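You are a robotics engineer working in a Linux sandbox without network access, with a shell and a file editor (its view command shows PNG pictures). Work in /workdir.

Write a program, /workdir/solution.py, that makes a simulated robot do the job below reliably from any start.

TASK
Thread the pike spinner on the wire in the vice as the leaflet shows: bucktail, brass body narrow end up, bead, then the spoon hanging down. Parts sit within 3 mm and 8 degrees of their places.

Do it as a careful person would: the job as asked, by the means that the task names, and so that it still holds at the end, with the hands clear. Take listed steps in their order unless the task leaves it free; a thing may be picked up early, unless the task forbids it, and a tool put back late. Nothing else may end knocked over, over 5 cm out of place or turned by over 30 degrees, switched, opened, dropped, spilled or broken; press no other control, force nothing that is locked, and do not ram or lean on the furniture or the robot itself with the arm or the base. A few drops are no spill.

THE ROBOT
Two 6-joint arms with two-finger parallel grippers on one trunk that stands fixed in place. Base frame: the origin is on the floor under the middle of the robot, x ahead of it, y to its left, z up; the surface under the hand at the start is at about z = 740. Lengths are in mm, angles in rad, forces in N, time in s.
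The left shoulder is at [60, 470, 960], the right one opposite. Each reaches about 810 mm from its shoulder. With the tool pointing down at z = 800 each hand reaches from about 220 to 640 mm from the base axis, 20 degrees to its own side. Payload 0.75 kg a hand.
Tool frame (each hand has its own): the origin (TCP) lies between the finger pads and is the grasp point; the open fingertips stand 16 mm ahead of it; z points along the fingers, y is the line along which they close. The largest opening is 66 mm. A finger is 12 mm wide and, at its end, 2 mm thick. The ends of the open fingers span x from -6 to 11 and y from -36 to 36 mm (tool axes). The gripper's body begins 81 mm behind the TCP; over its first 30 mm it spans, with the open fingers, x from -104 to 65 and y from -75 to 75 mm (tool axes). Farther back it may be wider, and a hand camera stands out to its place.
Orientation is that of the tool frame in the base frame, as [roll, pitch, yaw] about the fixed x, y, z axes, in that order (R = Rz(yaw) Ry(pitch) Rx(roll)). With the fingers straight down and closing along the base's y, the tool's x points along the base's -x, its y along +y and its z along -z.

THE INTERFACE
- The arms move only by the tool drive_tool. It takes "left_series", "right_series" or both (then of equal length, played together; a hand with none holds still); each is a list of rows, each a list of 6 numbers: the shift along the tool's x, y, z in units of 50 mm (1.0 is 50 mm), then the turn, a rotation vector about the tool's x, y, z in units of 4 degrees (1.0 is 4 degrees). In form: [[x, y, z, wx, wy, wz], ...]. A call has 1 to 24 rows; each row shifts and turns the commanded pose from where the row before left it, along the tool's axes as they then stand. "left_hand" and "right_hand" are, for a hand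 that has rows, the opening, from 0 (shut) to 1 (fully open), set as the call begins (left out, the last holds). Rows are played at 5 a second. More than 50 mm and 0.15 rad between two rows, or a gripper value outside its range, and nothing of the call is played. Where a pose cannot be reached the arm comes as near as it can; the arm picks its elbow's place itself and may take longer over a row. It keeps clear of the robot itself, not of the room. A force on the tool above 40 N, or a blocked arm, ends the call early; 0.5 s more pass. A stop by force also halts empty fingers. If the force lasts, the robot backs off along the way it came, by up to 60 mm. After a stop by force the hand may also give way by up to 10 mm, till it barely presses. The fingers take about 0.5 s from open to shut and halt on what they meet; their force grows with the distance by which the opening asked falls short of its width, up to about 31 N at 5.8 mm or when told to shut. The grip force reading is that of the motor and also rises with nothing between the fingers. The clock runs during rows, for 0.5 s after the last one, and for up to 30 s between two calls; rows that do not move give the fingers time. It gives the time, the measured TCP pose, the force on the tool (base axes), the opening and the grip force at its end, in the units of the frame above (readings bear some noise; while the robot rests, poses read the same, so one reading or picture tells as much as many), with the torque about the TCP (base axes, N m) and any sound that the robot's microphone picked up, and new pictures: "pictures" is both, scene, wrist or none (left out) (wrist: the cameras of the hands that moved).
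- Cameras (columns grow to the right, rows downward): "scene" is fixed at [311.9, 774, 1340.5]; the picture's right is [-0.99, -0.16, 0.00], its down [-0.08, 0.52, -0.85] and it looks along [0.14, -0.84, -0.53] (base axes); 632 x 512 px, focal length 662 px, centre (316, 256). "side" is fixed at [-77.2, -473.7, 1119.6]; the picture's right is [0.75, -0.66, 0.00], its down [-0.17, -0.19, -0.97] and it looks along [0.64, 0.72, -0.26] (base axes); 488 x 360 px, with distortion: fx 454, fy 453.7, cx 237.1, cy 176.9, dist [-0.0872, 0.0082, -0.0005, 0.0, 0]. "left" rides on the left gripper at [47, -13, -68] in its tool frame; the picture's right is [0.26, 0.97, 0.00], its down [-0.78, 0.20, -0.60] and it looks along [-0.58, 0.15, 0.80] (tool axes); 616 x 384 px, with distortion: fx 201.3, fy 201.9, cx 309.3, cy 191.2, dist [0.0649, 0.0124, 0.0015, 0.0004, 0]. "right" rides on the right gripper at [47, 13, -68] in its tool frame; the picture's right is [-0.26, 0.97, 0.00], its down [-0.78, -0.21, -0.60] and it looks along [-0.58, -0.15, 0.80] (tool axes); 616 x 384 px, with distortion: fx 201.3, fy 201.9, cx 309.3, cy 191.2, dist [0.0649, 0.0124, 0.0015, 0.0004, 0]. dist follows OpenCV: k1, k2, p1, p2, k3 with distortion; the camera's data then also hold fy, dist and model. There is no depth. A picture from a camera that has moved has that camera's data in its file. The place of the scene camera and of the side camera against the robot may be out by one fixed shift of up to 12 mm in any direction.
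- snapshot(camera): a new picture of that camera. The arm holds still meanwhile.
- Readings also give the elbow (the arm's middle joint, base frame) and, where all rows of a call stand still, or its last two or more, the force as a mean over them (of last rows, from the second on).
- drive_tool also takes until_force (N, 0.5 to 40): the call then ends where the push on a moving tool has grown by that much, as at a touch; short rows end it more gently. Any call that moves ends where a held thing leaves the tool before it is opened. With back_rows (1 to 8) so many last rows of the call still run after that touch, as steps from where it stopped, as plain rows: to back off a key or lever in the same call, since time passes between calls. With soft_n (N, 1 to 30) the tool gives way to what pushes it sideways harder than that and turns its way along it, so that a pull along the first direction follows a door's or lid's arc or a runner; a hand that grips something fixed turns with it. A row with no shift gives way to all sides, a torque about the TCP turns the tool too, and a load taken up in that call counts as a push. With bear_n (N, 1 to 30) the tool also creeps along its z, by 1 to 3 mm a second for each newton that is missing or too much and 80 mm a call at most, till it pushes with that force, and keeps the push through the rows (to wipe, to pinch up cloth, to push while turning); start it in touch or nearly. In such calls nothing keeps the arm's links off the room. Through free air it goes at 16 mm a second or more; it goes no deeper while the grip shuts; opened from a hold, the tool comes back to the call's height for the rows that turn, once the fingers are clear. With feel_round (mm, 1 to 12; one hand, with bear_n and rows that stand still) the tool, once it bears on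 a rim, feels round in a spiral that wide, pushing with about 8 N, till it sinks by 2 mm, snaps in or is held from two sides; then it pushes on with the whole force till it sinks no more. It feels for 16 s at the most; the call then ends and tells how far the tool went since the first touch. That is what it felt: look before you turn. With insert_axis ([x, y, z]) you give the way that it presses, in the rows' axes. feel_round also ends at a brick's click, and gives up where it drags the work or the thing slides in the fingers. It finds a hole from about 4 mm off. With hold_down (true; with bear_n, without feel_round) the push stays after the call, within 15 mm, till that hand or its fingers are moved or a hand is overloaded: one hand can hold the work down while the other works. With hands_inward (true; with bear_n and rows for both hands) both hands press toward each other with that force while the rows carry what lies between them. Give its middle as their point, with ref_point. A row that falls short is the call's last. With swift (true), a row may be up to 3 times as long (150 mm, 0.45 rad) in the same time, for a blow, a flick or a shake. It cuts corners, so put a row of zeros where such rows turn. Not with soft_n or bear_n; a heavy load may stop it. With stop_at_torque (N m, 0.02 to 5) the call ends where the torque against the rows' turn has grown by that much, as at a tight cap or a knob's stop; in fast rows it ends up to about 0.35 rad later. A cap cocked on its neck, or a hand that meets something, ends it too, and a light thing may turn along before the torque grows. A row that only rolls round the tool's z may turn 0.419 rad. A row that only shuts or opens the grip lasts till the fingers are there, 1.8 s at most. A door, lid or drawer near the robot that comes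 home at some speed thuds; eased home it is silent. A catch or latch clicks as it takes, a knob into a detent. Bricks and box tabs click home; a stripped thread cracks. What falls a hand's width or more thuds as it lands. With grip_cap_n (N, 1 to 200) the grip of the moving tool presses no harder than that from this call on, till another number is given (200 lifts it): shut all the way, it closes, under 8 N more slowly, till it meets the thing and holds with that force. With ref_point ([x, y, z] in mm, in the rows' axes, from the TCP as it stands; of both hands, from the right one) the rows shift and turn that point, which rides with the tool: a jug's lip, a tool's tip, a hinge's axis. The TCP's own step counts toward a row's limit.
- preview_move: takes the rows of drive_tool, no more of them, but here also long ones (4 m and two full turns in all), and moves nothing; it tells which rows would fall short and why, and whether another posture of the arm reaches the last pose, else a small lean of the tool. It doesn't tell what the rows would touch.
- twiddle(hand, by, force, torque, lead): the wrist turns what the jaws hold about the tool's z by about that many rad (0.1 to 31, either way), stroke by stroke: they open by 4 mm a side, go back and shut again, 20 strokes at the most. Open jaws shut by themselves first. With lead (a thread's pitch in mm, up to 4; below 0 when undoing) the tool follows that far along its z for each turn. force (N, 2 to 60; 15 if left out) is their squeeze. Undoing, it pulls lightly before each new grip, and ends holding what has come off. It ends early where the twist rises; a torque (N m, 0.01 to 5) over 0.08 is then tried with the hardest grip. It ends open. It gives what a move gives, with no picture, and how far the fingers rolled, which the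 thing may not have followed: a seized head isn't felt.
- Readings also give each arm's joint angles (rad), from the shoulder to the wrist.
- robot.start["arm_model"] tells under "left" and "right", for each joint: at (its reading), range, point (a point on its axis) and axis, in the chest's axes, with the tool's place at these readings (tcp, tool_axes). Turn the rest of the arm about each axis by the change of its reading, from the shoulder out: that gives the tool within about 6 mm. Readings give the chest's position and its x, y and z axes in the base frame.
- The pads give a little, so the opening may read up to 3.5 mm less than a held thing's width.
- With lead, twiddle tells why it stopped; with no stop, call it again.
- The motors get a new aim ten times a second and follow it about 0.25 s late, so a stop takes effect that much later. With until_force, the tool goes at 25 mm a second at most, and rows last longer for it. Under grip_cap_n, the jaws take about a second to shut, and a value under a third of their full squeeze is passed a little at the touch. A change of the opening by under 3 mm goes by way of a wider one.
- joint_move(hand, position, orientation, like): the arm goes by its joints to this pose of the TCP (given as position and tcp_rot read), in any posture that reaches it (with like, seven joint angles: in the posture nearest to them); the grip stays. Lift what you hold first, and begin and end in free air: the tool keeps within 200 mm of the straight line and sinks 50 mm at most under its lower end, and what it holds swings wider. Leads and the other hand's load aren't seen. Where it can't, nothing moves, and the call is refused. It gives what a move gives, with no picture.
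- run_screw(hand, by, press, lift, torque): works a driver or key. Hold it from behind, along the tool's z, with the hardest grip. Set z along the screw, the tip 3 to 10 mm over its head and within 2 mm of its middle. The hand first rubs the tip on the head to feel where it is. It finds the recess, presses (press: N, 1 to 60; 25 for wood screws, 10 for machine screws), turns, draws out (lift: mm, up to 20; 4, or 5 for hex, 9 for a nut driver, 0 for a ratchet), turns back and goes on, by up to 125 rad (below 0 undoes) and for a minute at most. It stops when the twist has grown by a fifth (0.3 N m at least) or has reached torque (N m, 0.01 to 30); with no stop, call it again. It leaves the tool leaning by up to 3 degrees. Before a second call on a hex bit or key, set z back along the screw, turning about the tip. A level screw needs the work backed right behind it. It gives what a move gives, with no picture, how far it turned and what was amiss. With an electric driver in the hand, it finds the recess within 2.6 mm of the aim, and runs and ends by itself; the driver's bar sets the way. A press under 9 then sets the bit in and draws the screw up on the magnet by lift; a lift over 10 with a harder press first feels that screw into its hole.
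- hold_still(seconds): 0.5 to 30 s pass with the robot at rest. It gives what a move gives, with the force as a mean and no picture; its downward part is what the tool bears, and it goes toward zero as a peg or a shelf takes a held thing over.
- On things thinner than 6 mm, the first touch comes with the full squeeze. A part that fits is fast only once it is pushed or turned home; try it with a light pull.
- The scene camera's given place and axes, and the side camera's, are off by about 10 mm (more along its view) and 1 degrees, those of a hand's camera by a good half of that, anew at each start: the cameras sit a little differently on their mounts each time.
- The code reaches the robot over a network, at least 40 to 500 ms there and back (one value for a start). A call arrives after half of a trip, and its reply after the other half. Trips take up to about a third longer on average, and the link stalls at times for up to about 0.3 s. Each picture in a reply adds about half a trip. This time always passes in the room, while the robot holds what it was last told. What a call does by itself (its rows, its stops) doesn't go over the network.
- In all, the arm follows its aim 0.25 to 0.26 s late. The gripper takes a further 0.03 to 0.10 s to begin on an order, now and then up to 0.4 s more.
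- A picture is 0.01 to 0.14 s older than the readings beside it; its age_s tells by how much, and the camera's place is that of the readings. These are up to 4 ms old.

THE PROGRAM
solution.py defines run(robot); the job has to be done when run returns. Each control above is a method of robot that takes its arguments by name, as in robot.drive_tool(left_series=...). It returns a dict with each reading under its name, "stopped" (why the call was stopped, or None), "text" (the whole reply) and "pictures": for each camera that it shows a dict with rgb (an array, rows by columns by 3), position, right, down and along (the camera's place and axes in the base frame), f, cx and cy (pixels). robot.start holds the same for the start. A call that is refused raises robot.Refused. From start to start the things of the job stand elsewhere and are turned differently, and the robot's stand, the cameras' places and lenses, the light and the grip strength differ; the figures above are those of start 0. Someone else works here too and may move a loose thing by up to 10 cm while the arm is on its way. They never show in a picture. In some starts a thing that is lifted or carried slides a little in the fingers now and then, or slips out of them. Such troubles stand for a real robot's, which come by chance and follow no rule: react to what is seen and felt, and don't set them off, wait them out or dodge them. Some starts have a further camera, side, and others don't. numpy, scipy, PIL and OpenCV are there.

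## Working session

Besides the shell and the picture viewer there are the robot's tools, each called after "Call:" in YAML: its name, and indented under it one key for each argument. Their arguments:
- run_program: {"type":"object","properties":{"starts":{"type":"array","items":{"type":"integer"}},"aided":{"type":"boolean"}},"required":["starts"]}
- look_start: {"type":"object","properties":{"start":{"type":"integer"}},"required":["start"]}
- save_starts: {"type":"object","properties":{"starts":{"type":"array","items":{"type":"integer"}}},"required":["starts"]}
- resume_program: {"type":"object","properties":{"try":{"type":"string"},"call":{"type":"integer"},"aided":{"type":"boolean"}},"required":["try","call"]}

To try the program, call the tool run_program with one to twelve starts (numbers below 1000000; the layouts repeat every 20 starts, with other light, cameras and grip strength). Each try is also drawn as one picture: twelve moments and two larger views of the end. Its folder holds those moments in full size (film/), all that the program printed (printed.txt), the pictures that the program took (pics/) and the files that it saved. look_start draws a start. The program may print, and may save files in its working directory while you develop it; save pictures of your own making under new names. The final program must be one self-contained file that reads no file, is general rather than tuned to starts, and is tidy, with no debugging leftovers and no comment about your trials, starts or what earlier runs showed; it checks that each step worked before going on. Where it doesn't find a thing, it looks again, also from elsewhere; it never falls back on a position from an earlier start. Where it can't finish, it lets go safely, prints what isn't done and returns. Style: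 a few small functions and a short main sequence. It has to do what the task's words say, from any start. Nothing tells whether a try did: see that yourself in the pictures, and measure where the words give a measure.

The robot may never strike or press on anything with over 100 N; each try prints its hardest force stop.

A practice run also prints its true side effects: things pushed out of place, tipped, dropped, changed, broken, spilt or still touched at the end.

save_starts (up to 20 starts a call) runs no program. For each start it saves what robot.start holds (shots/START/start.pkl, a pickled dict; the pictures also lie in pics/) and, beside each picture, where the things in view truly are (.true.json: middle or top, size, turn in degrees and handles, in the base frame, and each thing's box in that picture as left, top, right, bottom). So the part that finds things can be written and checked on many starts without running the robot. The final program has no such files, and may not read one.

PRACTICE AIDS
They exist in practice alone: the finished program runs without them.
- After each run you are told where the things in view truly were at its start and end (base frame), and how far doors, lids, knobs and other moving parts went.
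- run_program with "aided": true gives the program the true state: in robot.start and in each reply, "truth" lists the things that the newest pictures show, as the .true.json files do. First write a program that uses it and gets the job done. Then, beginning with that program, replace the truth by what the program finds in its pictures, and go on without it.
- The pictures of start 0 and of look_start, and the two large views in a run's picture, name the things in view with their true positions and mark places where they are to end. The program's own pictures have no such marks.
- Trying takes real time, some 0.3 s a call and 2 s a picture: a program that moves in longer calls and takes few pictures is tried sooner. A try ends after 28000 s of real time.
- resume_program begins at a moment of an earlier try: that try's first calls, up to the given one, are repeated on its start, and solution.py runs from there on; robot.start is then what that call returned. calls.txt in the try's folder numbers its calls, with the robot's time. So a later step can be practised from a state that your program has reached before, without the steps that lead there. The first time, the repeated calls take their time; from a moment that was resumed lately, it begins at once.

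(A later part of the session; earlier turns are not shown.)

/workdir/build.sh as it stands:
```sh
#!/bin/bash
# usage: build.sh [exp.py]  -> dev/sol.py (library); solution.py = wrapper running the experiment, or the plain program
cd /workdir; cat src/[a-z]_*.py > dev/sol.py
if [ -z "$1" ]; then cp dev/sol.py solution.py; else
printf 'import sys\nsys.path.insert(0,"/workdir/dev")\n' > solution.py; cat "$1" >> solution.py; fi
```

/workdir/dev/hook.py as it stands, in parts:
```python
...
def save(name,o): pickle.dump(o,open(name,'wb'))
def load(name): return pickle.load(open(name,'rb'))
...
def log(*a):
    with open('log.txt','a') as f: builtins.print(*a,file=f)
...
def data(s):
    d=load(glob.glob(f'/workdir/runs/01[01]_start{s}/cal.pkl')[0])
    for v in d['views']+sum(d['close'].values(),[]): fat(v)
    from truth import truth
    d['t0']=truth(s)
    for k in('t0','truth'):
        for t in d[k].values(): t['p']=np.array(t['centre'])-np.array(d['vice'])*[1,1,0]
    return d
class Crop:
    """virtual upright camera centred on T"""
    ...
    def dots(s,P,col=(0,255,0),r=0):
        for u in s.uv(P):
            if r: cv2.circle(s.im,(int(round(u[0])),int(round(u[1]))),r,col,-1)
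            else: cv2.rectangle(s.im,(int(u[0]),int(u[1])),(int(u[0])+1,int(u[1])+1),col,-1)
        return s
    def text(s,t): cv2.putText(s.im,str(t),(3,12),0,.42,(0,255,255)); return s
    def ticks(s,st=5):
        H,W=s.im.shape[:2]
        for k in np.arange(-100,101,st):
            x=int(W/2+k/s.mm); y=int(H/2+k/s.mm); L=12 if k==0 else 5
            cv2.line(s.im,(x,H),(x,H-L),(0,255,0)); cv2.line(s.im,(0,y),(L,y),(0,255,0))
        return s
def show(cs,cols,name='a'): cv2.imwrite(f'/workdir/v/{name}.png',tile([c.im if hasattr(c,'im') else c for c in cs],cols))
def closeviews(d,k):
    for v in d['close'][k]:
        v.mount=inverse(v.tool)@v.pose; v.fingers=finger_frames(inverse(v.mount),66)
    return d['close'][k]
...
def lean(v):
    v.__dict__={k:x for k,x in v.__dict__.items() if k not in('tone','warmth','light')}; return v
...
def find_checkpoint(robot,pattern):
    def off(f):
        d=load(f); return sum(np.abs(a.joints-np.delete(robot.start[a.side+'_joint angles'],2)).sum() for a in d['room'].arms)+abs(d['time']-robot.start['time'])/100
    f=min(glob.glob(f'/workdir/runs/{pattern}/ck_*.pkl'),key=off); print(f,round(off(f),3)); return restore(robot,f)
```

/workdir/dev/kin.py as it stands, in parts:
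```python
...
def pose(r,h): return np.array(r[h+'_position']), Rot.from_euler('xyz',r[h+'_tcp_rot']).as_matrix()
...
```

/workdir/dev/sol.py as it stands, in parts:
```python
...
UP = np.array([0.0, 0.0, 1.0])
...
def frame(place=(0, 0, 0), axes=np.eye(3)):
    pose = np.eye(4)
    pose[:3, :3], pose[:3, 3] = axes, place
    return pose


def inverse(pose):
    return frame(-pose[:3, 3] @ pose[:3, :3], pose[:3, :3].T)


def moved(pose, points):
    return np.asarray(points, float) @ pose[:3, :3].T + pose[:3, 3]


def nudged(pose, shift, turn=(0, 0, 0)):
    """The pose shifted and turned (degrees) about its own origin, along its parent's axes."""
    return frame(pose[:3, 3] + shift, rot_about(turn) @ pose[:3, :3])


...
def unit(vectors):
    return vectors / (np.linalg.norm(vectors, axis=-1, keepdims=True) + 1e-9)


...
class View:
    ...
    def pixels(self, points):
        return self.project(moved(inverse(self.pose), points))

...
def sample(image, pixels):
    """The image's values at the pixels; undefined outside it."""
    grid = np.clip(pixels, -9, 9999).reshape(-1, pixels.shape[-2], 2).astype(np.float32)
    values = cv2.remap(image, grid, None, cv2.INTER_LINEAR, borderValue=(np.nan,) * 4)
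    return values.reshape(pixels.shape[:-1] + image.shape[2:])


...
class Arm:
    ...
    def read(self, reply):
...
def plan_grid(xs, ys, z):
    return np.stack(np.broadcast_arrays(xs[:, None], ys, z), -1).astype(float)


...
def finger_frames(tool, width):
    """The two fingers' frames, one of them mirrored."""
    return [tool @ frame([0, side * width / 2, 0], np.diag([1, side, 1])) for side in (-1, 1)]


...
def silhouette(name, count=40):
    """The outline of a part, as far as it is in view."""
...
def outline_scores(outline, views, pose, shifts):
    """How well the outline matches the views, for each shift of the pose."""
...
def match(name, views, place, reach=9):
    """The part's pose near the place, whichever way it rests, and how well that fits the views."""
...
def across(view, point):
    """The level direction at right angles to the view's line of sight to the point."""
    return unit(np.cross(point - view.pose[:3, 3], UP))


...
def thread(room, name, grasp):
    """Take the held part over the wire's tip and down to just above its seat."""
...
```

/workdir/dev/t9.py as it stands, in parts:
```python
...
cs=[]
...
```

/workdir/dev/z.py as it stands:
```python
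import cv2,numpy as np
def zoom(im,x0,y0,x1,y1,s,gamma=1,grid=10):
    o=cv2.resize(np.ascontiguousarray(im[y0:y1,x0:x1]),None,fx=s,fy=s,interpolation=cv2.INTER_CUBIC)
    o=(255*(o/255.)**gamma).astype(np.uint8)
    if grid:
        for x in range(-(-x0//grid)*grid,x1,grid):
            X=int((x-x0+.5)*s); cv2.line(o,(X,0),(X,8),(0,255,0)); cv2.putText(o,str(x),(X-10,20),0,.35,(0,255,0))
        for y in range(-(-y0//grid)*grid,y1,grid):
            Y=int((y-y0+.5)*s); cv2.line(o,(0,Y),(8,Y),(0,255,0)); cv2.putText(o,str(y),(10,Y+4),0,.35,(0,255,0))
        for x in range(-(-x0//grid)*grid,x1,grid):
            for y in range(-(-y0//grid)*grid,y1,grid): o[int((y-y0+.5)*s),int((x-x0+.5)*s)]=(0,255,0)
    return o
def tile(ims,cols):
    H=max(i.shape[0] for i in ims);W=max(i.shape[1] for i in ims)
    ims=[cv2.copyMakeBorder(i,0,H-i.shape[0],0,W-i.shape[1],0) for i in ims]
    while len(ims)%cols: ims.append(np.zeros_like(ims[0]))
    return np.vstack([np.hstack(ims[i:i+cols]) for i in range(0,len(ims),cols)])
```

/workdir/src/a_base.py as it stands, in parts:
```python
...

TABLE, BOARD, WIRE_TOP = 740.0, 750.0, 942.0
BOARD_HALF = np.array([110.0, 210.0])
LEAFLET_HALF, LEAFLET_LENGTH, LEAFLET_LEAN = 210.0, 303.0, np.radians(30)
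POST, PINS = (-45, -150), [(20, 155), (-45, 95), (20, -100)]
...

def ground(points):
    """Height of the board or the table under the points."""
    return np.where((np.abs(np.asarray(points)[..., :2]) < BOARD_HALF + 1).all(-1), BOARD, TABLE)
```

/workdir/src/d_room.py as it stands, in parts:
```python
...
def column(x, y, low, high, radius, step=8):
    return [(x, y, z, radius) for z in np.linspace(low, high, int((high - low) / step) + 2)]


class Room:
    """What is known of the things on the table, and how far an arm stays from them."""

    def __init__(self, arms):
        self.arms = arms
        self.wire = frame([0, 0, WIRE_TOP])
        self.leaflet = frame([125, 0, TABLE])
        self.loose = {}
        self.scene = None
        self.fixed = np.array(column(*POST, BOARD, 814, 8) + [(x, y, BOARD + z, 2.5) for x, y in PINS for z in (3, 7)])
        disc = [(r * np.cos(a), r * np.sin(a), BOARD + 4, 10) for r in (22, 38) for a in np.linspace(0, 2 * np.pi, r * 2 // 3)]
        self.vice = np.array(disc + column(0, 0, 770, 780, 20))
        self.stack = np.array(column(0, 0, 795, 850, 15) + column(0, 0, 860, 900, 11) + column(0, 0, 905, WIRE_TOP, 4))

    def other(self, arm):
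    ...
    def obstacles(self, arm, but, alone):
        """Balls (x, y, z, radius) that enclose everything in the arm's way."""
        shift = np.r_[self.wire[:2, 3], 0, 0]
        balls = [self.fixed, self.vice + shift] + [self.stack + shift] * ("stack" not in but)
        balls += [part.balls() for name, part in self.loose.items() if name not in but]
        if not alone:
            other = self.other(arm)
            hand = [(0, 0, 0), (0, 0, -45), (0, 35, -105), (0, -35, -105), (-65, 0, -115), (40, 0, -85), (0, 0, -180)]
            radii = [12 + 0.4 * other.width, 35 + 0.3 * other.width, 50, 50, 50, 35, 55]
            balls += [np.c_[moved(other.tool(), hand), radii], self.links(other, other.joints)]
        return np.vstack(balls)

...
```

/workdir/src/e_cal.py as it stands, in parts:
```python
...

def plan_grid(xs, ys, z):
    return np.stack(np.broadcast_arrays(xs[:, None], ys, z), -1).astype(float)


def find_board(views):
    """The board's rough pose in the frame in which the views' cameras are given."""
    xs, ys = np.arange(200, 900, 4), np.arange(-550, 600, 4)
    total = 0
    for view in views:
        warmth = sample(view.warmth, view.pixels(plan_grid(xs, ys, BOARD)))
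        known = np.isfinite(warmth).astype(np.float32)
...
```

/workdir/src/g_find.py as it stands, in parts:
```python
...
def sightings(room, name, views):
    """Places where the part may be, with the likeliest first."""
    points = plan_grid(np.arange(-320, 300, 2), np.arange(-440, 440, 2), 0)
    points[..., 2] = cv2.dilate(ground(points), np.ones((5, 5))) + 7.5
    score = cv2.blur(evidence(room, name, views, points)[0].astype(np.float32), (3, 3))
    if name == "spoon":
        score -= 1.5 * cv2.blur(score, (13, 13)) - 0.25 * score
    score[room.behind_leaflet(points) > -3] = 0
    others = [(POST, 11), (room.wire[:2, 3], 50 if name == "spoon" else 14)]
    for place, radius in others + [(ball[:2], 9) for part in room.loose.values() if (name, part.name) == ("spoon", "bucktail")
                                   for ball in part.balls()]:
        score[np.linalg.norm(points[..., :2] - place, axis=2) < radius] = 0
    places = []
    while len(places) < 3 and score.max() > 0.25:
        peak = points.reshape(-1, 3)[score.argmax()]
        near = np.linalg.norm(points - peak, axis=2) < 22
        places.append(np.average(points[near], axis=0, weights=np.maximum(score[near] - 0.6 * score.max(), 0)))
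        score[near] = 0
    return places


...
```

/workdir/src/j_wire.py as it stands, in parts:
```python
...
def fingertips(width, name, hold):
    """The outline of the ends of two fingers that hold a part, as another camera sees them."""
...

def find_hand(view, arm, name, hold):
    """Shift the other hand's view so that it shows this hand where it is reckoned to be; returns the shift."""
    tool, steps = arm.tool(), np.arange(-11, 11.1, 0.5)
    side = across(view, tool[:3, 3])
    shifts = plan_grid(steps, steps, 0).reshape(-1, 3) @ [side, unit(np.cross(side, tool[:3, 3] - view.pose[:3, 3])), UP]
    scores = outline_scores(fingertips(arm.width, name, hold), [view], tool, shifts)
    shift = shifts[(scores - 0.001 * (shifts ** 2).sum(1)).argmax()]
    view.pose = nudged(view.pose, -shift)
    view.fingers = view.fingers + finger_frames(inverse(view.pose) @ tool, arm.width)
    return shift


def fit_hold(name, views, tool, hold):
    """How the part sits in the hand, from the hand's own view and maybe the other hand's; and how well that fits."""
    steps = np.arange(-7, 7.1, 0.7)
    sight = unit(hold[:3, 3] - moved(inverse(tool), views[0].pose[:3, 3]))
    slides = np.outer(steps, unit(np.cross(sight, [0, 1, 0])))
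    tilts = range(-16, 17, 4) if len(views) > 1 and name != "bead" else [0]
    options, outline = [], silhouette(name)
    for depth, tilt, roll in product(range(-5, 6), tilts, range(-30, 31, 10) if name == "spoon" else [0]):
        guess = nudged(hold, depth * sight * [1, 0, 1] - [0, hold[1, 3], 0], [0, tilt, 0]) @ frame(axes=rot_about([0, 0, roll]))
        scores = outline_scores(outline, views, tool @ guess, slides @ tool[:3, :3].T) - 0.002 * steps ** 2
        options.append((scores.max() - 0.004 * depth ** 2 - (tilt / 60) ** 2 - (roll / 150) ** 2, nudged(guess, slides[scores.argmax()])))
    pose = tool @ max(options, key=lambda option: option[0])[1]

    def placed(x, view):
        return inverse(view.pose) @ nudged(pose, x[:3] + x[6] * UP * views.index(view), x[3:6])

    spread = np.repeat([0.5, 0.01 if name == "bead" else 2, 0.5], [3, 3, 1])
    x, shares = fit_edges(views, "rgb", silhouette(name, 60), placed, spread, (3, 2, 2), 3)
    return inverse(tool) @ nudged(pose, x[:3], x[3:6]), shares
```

View /workdir/runs/024_start19/film.png

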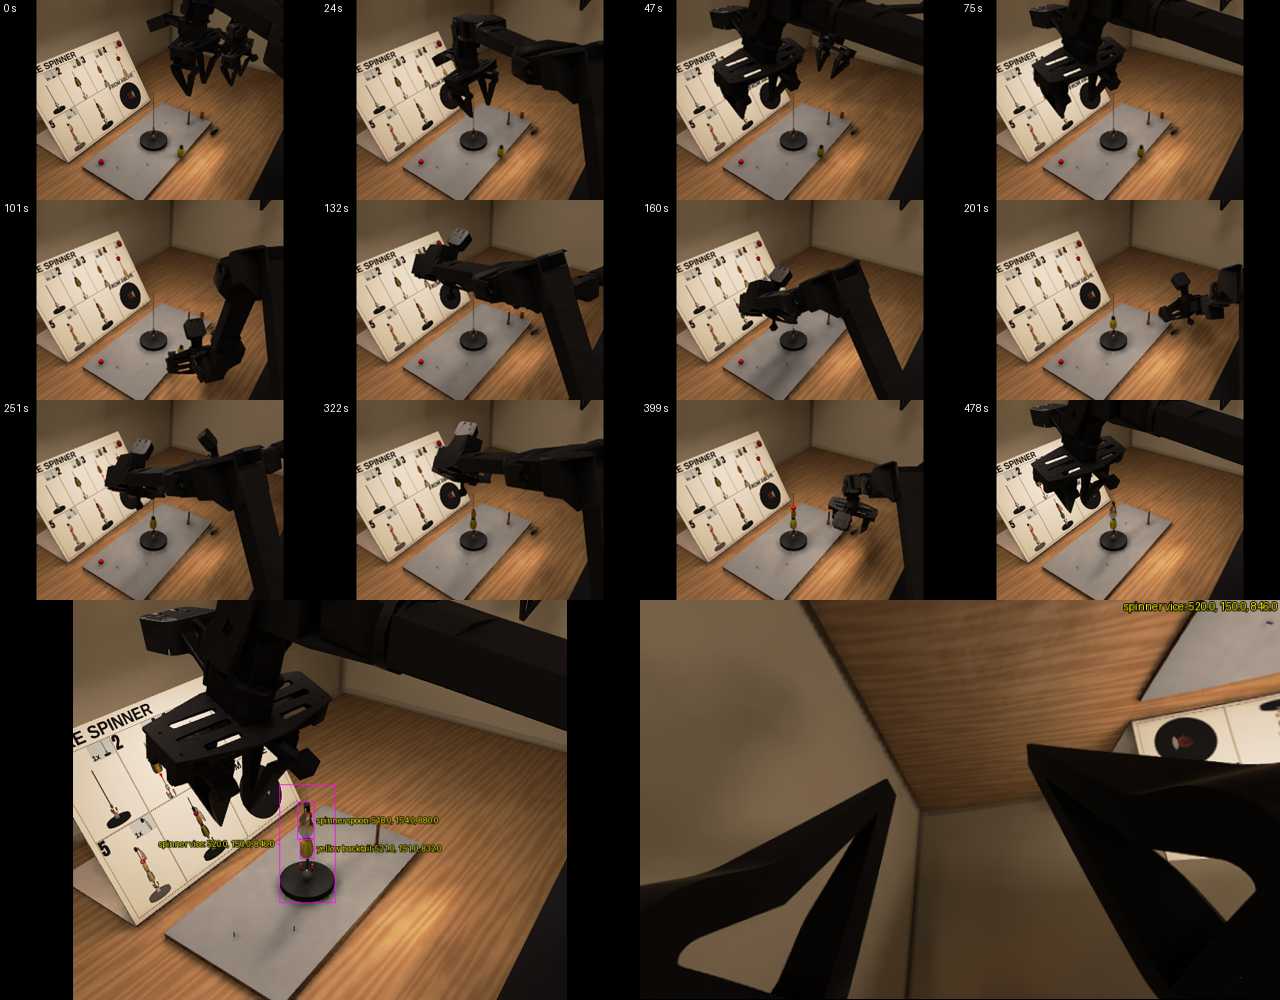

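```bash
cd /workdir && cat > dev/x5.py <<'E'
from hook import *
def run(robot):
    robot,room,d=find_checkpoint(robot,'024_start0'); g=d['g']; k=d['k']; rec=[]
    fw=sol.find_wire
    def f2(view,tip,reach,part=None):
        o=fw(view,tip,reach,part); rec.append((lean(copy(view)),tip.copy(),reach,part,o)); log('wire',tip,reach,o); save('wire.pkl',rec); return o
    sol.find_wire=f2
    fh=sol.find_hand
    def f3(*a): o=fh(*a); log('hand',o); return o
    sol.find_hand=f3
    try: thread(room,k,g)
    except Trouble as e: log(e)
E
./build.sh dev/x5.py
```

```text
(no output)
```

Call:
resume_program:
  try: "024_start0"
  call: 248
  aided: true

```text
start 0: the program ran to its end; ended at 498 s after 31 calls; force stops 0; side effects: spinner blade is still touched; picture: runs/025_start0/film.png
truly, at the start (base frame, mm): yellow bucktail middle [379.0, 71.0, 760.0], turned -82.0 degrees; brass spinner body middle [423.0, -58.0, 764.0], turned 108.0 degrees; red bead middle [569.0, 209.0, 757.0], turned 145.0 degrees; spinner spoon middle [436.0, -15.0, 758.0], turned 155.0 degrees; spinner vice middle [520.0, 50.0, 846.0], turned -90.0 degrees; spinner board middle [520.0, 50.0, 779.0], turned -90.0 degrees
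truly, at the end (base frame, mm): yellow bucktail middle [520.0, 51.0, 832.0], turned -140.0 degrees; brass spinner body middle [521.0, 51.0, 866.0], turned 155.0 degrees; red bead middle [521.0, 51.0, 887.0], turned 144.0 degrees; spinner spoon middle [542.0, 55.0, 948.0], turned 39.0 degrees; spinner vice middle [520.0, 51.0, 846.0], turned -90.0 degrees; spinner board middle [520.0, 50.0, 779.0], turned -90.0 degrees; pike spinner leaflet middle [784.0, 55.0, 873.0], turned -94.0 degrees
/workdir/runs/024_start0/ck_spoon.pkl 0.051
```

```bash
cd /workdir && cat runs/025_start0/log.txt && cat > dev/t16.py <<'E'
from hook import *
R=load('/workdir/runs/025_start0/wire.pkl'); cs=[]
for v,tip,reach,part,o in R[:8]:
    c=Crop(v,tip-10*UP,.25,(300,380)).ticks().text(f'{reach} {o}')
    if o is not None: c.dots(tip+o*across(v,tip)+np.arange(-42,0,3)[:,None]*UP,(0,0,255))
    c.dots(moved(part.pose,silhouette(part.name)(v,inverse(v.pose)@part.pose)[0])); cs.append(c)
show(cs,4)
E
cd dev; rm -f ../v/a.png; python t16.py
```

```text
wire [  0.   0. 942.] 9 None
wire [  0.   0. 942.] 9 1.8907139877678585
hand [-5.86 -3.83  2.  ]
wire [  0.03  -1.89 940.  ] 4 None
wire [  0.03  -1.89 940.  ] 9 -8.13387089588132
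hand [-8.87 -6.51 -1.5 ]
wire [  9.83  -1.73 943.5 ] 4 None
wire [  9.83  -1.73 943.5 ] 4 -3.5826724878928484
hand [-8.75 -6.66 -1.5 ]
wire [ 14.24  -1.66 943.5 ] 4 None
wire [ 14.24  -1.66 943.5 ] 4 -1.1194560819395012
hand [2.02 1.47 9.  ]
wire [ 15.64  -1.63 933.  ] 4 None
wire [ 15.64  -1.63 933.  ] 4 None
the wire is not to be seen from the side
```

View /workdir/v/a.png

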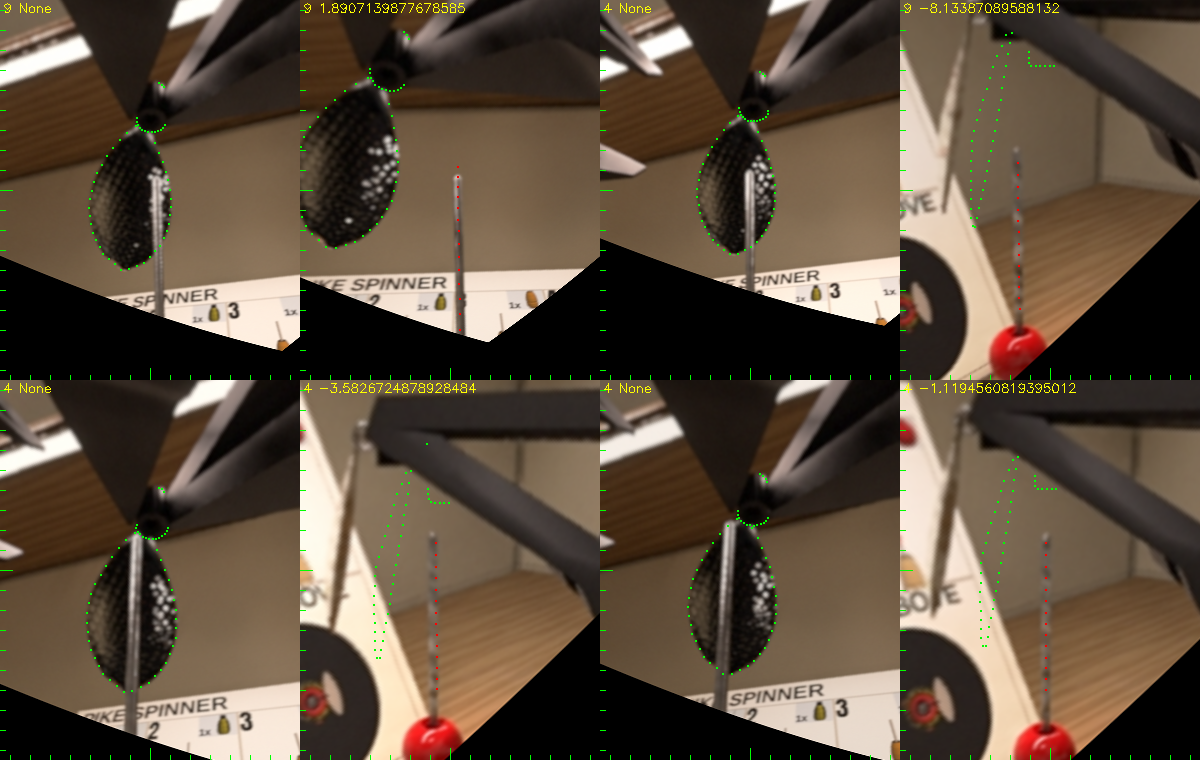

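```bash
cd /workdir && cat dev/t9.py && python - <<'E'
import re
p='src/j_wire.py'; s=open(p).read()
old=s[s.index('def find_hand'):s.index('def fit_hold')]
new='''def find_hand(view, arm, name, hold):
    """Shift the other hand's view so that it shows this hand where it is reckoned to be; returns the shift."""
    tool, steps = arm.tool(), np.arange(-17, 17.1, 0.5)
    side = across(view, tool[:3, 3])
    shifts = plan_grid(steps, steps, 0).reshape(-1, 3) @ [side, unit(np.cross(side, tool[:3, 3] - view.pose[:3, 3])), UP]
    fingers = outline_scores(fingertips(arm.width, name, hold), [view], tool, shifts)
    part = outline_scores(silhouette(name), [view], tool @ hold, shifts).reshape(len(steps), -1)
    shift = shifts[(fingers + 0.7 * cv2.dilate(part, np.ones((13, 13))).ravel() - 0.0005 * (shifts ** 2).sum(1)).argmax()]
    view.pose = nudged(view.pose, -shift)
    view.fingers = view.fingers + finger_frames(inverse(view.pose) @ tool, arm.width)
    return shift


'''
open(p,'w').write(s.replace(old,new))
E
./build.sh dev/x5.py; cat > dev/t17.py <<'E'
from hook import *
R=load('/workdir/runs/025_start0/wire.pkl'); cs=[]
for (v,tip,reach,part,o),sh in zip(R[3::2],([-5.86,-3.83,2],[-8.87,-6.51,-1.5],[-8.75,-6.66,-1.5],[2.02,1.47,9])):
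    f=v.pose@v.fingers[3]; w=np.linalg.norm(v.fingers[3][:3,3]-v.fingers[2][:3,3]); tool=f@frame([0,-w/2,0]); hold=inverse(tool)@part.pose
    v.pose=nudged(v.pose,sh); v.fingers=v.fingers[:2]
    class A: width=w; tool=staticmethod(lambda: tool)
    print(find_hand(v,A,'spoon',hold))
    c=Crop(v,tool[:3,3],.3,(350,330)).ticks()
    c.dots(moved(tool,fingertips(w,'spoon',hold)(v,inverse(v.pose)@tool)[0]),(0,0,255))
    c.dots(moved(part.pose,silhouette(part.name)(v,inverse(v.pose)@part.pose)[0])); cs.append(c)
show(cs,4)
E
cd dev; rm -f ../v/a.png; python t17.py
```

```text
from hook import *
import sys
cs=[]
class A: pass
for s in sys.argv[1:]:
    for d in load(f'/workdir/runs/016_start{s}/hover.pkl'):
        k=d['k']; hold=d['hold'].copy(); T=d['tool']
        a,b=d['views']; arm=A(); arm.tool=lambda:d['tool']; arm.width=d['width']
        for v in(a,b): v.fingers=finger_frames(*v.fingers[0])
        t=time.time(); h1,q1=fit_hold(k,[a],T,hold)
        sh=find_hand(b,arm,k,h1)
        h2,q=fit_hold(k,[a,b],T,h1); p2=T@h2
        print(s,k,sh.round(1),q1,q,(h1-hold)[:3,3].round(1),(h2-hold)[:3,3].round(1),angles(p2)[1],round(time.time()-t,1))
        for v in (b,):
            c=Crop(v,moved(p2,[5,0,-15] if k=='spoon' else [0,0,0]),.25 if k in('spoon','bucktail') else .17,(190,260),.7); P,n=silhouette(k)(v,inverse(v.pose)@p2); c.dots(moved(p2,P)); c.text(f"{s} {k}")
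            if v is b: c.dots(moved(d['tool'],fingertips(d['width'],k,inverse(d['tool'])@p2)(v,inverse(v.pose)@d['tool'])[0]),(255,255,0))
            cs.append(c)
show(cs,7)
[1.58 1.23 8.5 ]
[1.84 0.88 8.49]
[2.08 1.4  9.  ]
[2.02 1.47 9.  ]
```

View /workdir/v/a.png

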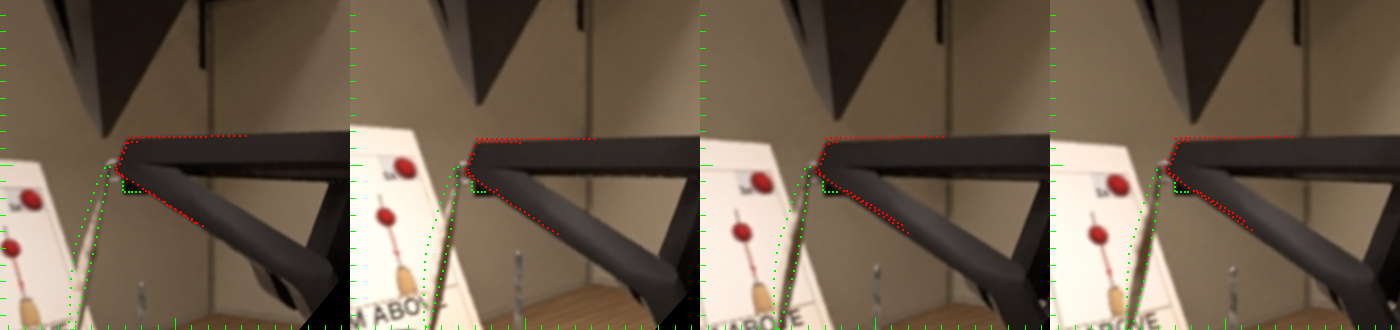

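```bash
cd /workdir && cat > dev/t18.py <<'E'
from hook import *
cs=[]
a=np.linspace(0,6.28,40)
for s in (4,12):
    d=data(s)
    for v in (d['views'][2],d['views'][4],d['views'][-1]):
        c=Crop(v,[0,0,775],.3,(400,300),.5)
        c.dots(np.c_[45*np.cos(a),45*np.sin(a),750+0*a]).dots(np.c_[45*np.cos(a),45*np.sin(a),762+0*a],(0,0,255)); cs.append(c)
show(cs,3)
circle=np.c_[np.cos(np.linspace(0,2*np.pi,12,endpoint=False)),np.sin(np.linspace(0,2*np.pi,12,endpoint=False))]
for s in range(20):
    d=data(s); t=d['truth']['bead']; V=closeviews(d,'bead'); pose,q=match('bead',V,t['p']); c=pose[:3,3]; out=[]
    for v in V:
        eye=unit(v.pose[:3,3]-c); u=unit(np.cross(eye,[1,0,0])); w=np.cross(eye,u)
        hs=np.arange(2,8,.25); m=c+hs[:,None]*UP
        red=np.log(v.rgb[...,0]+10); ring=m[:,None]+2.6*circle@np.array([u,w])
        sc=np.quantile(sample(red,v.pixels(ring)),.25,axis=1)-sample(red,v.pixels(m[:,None]))[:,0]
        out.append(f'{np.degrees(np.arccos(eye[2])):.0f}: {hs[sc.argmax()]} {sc.max():.2f}')
    print(s,out)
E
cd dev; rm -f ../v/a.png; python t18.py
```

```text
0 ['39: 7.25 1.24', '20: 6.75 1.04', '42: 6.0 1.14']
1 ['40: 6.75 0.94', '9: 7.75 0.89', '42: 6.0 0.93']
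2 ['41: 6.25 1.17', '11: 6.25 1.19', '41: 6.25 1.09']
3 ['40: 7.75 0.54', '30: 6.75 0.86', '43: 6.25 0.63']
4 ['40: 6.5 1.04', '9: 7.75 0.83', '42: 6.25 1.21']
5 ['40: 5.75 0.96', '10: 7.75 1.14', '42: 6.75 1.09']
6 ['44: 2.0 -0.01', '32: 2.0 -0.15', '58: 6.5 0.29']
7 ['38: 7.25 1.21', '11: 7.75 0.73', '40: 5.5 0.70']
8 ['40: 6.75 0.96', '10: 7.5 0.90', '42: 5.75 1.23']
9 ['41: 5.25 0.91', '20: 6.0 0.85', '37: 6.75 1.07']
10 ['41: 7.25 1.01', '10: 7.0 0.76', '42: 5.0 0.97']
11 ['39: 7.5 0.67', '11: 2.0 0.59', '43: 4.0 0.26']
12 ['38: 6.25 1.02', '11: 5.5 1.00', '40: 6.75 1.02']
13 ['40: 6.5 1.05', '20: 7.5 0.82', '41: 7.25 1.21']
14 ['59: 7.5 0.27', '29: 3.5 0.87', '43: 5.75 0.69']
15 ['40: 6.25 0.82', '11: 6.5 0.70', '42: 6.0 0.71']
16 ['39: 6.0 1.27', '20: 7.0 1.01', '42: 6.75 0.95']
17 ['40: 6.5 1.10', '29: 7.0 1.10', '37: 5.75 0.51']
18 ['41: 7.75 -0.18', '11: 3.75 -0.04', '41: 7.75 -0.06']
19 ['40: 6.75 0.86', '10: 7.75 1.02', '41: 6.0 0.90']
```

View /workdir/v/a.png

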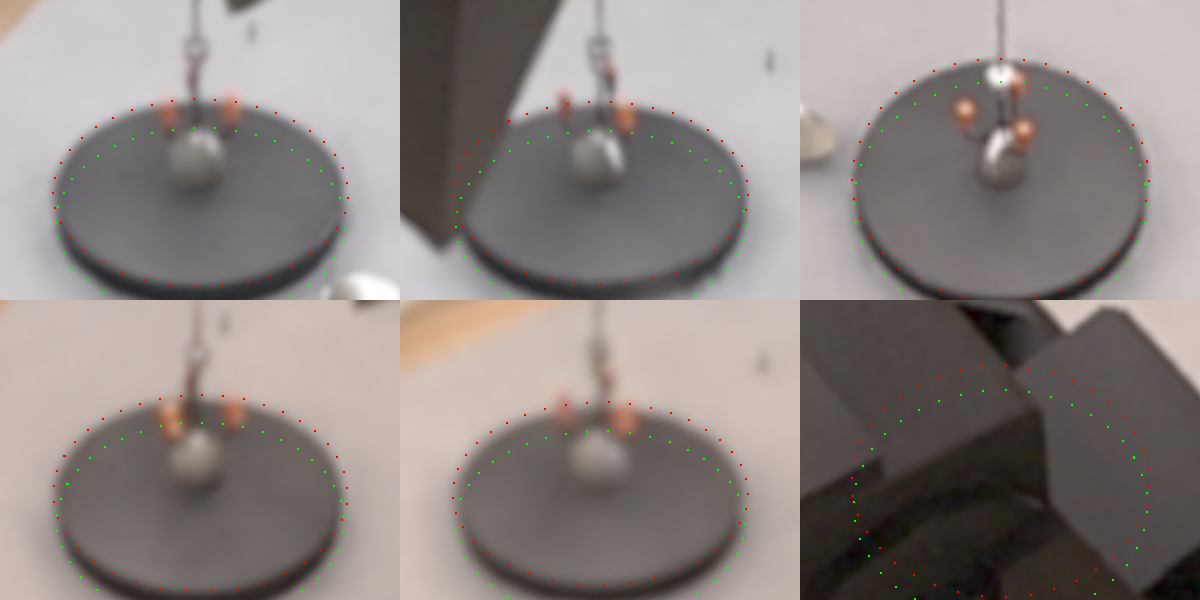

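```bash
cd /workdir && python - <<'E'
def sub(p,old,new):
    s=open(p).read(); assert s.count(old)==1,(p,old,s.count(old)); open(p,'w').write(s.replace(old,new))
sub('src/a_base.py','TABLE, BOARD, WIRE_TOP = 740.0, 750.0, 942.0\nBOARD_HALF = np.array([110.0, 210.0])',
 'TABLE, BOARD, FOOT, WIRE_TOP = 740.0, 750.0, 762.0, 942.0\nBOARD_HALF, FOOT_RADIUS = np.array([110.0, 210.0]), 45.0')
sub('src/a_base.py','''def ground(points):
    """Height of the board or the table under the points."""
    return np.where((np.abs(np.asarray(points)[..., :2]) < BOARD_HALF + 1).all(-1), BOARD, TABLE)
''','''def plan_grid(xs, ys, z):
    return np.stack(np.broadcast_arrays(xs[:, None], ys, z), -1).astype(float)


def ground(points, margin=0):
    """Height of the highest of the vice's foot, the board and the table within the margin of the points."""
    places = np.asarray(points)[..., :2]
    return np.select([np.linalg.norm(places, axis=-1) < FOOT_RADIUS + margin, (np.abs(places) < BOARD_HALF + margin).all(-1)],
                     [FOOT, BOARD], TABLE)
''')
sub('src/e_cal.py','''def plan_grid(xs, ys, z):
    return np.stack(np.broadcast_arrays(xs[:, None], ys, z), -1).astype(float)


''','')
sub('src/g_find.py','cv2.dilate(ground(points), np.ones((5, 5))) + 7.5','ground(points, 4) + 7.5')
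sub('src/d_room.py','''        self.fixed = np.array(column(*POST, BOARD, 814, 8) + [(x, y, BOARD + z, 2.5) for x, y in PINS for z in (3, 7)])
        disc = [(r * np.cos(a), r * np.sin(a), BOARD + 4, 10) for r in (22, 38) for a in np.linspace(0, 2 * np.pi, r * 2 // 3)]
        self.vice = np.array(disc + column(0, 0, 770, 780, 20))
        self.stack = np.array(column(0, 0, 795, 850, 15) + column(0, 0, 860, 900, 11) + column(0, 0, 905, WIRE_TOP, 4))
''','')
sub('src/d_room.py','''class Room:''','''POST_AND_PINS = column(*POST, BOARD, 814, 8) + [(x, y, BOARD + z, 2.5) for x, y in PINS for z in (3, 7)]
VICE = column(0, 0, 770, 776, 10) + column(0, 0, 788, 792, 17) + [
    (r * np.cos(a), r * np.sin(a), FOOT - 6, 6) for r in (22, 39) for a in np.linspace(0, 2 * np.pi, r * 2 // 3)]
STACK = column(0, 0, 795, 850, 15) + column(0, 0, 860, 900, 11) + column(0, 0, 905, WIRE_TOP, 4)


class Room:''')
sub('src/d_room.py','''    def __init__(self, arms):
        self.arms = arms
        self.wire = frame([0, 0, WIRE_TOP])
        self.leaflet = frame([125, 0, TABLE])
        self.loose = {}
''','''    def __init__(self, robot):
        self.robot, self.arms = robot, [Arm(robot, "left"), Arm(robot, "right")]
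        self.leaflet = frame([125, 0, TABLE])
        self.loose, self.threaded = {}, {}
''')
sub('src/d_room.py','''        shift = np.r_[self.wire[:2, 3], 0, 0]
        balls = [self.fixed, self.vice + shift] + [self.stack + shift] * ("stack" not in but)
        balls += [part.balls() for name, part in self.loose.items() if name not in but]
''','''        balls = [POST_AND_PINS, VICE] + [STACK] * ("stack" not in but)
        balls += [part.balls() for name, part in {**self.loose, **self.threaded}.items() if not {name, "stack"} & set(but)]
''')
E
grep -n "room.wire\|\.wire\b" src/*.py
```

```text
src/g_find.py:48:    others = [(POST, 11), (room.wire[:2, 3], 50 if name == "spoon" else 14)]
src/h_plan.py:95:    return room.wire @ frame([0, 0, height - WIRE_TOP], rot_z(np.radians(turn)))
src/h_plan.py:106:    facing, options = heading_of(arm, room.wire[:3, 3]), []
src/k_thread.py:8:        self.tip, self.sightings = room.wire[:3, 3].copy(), {}
```

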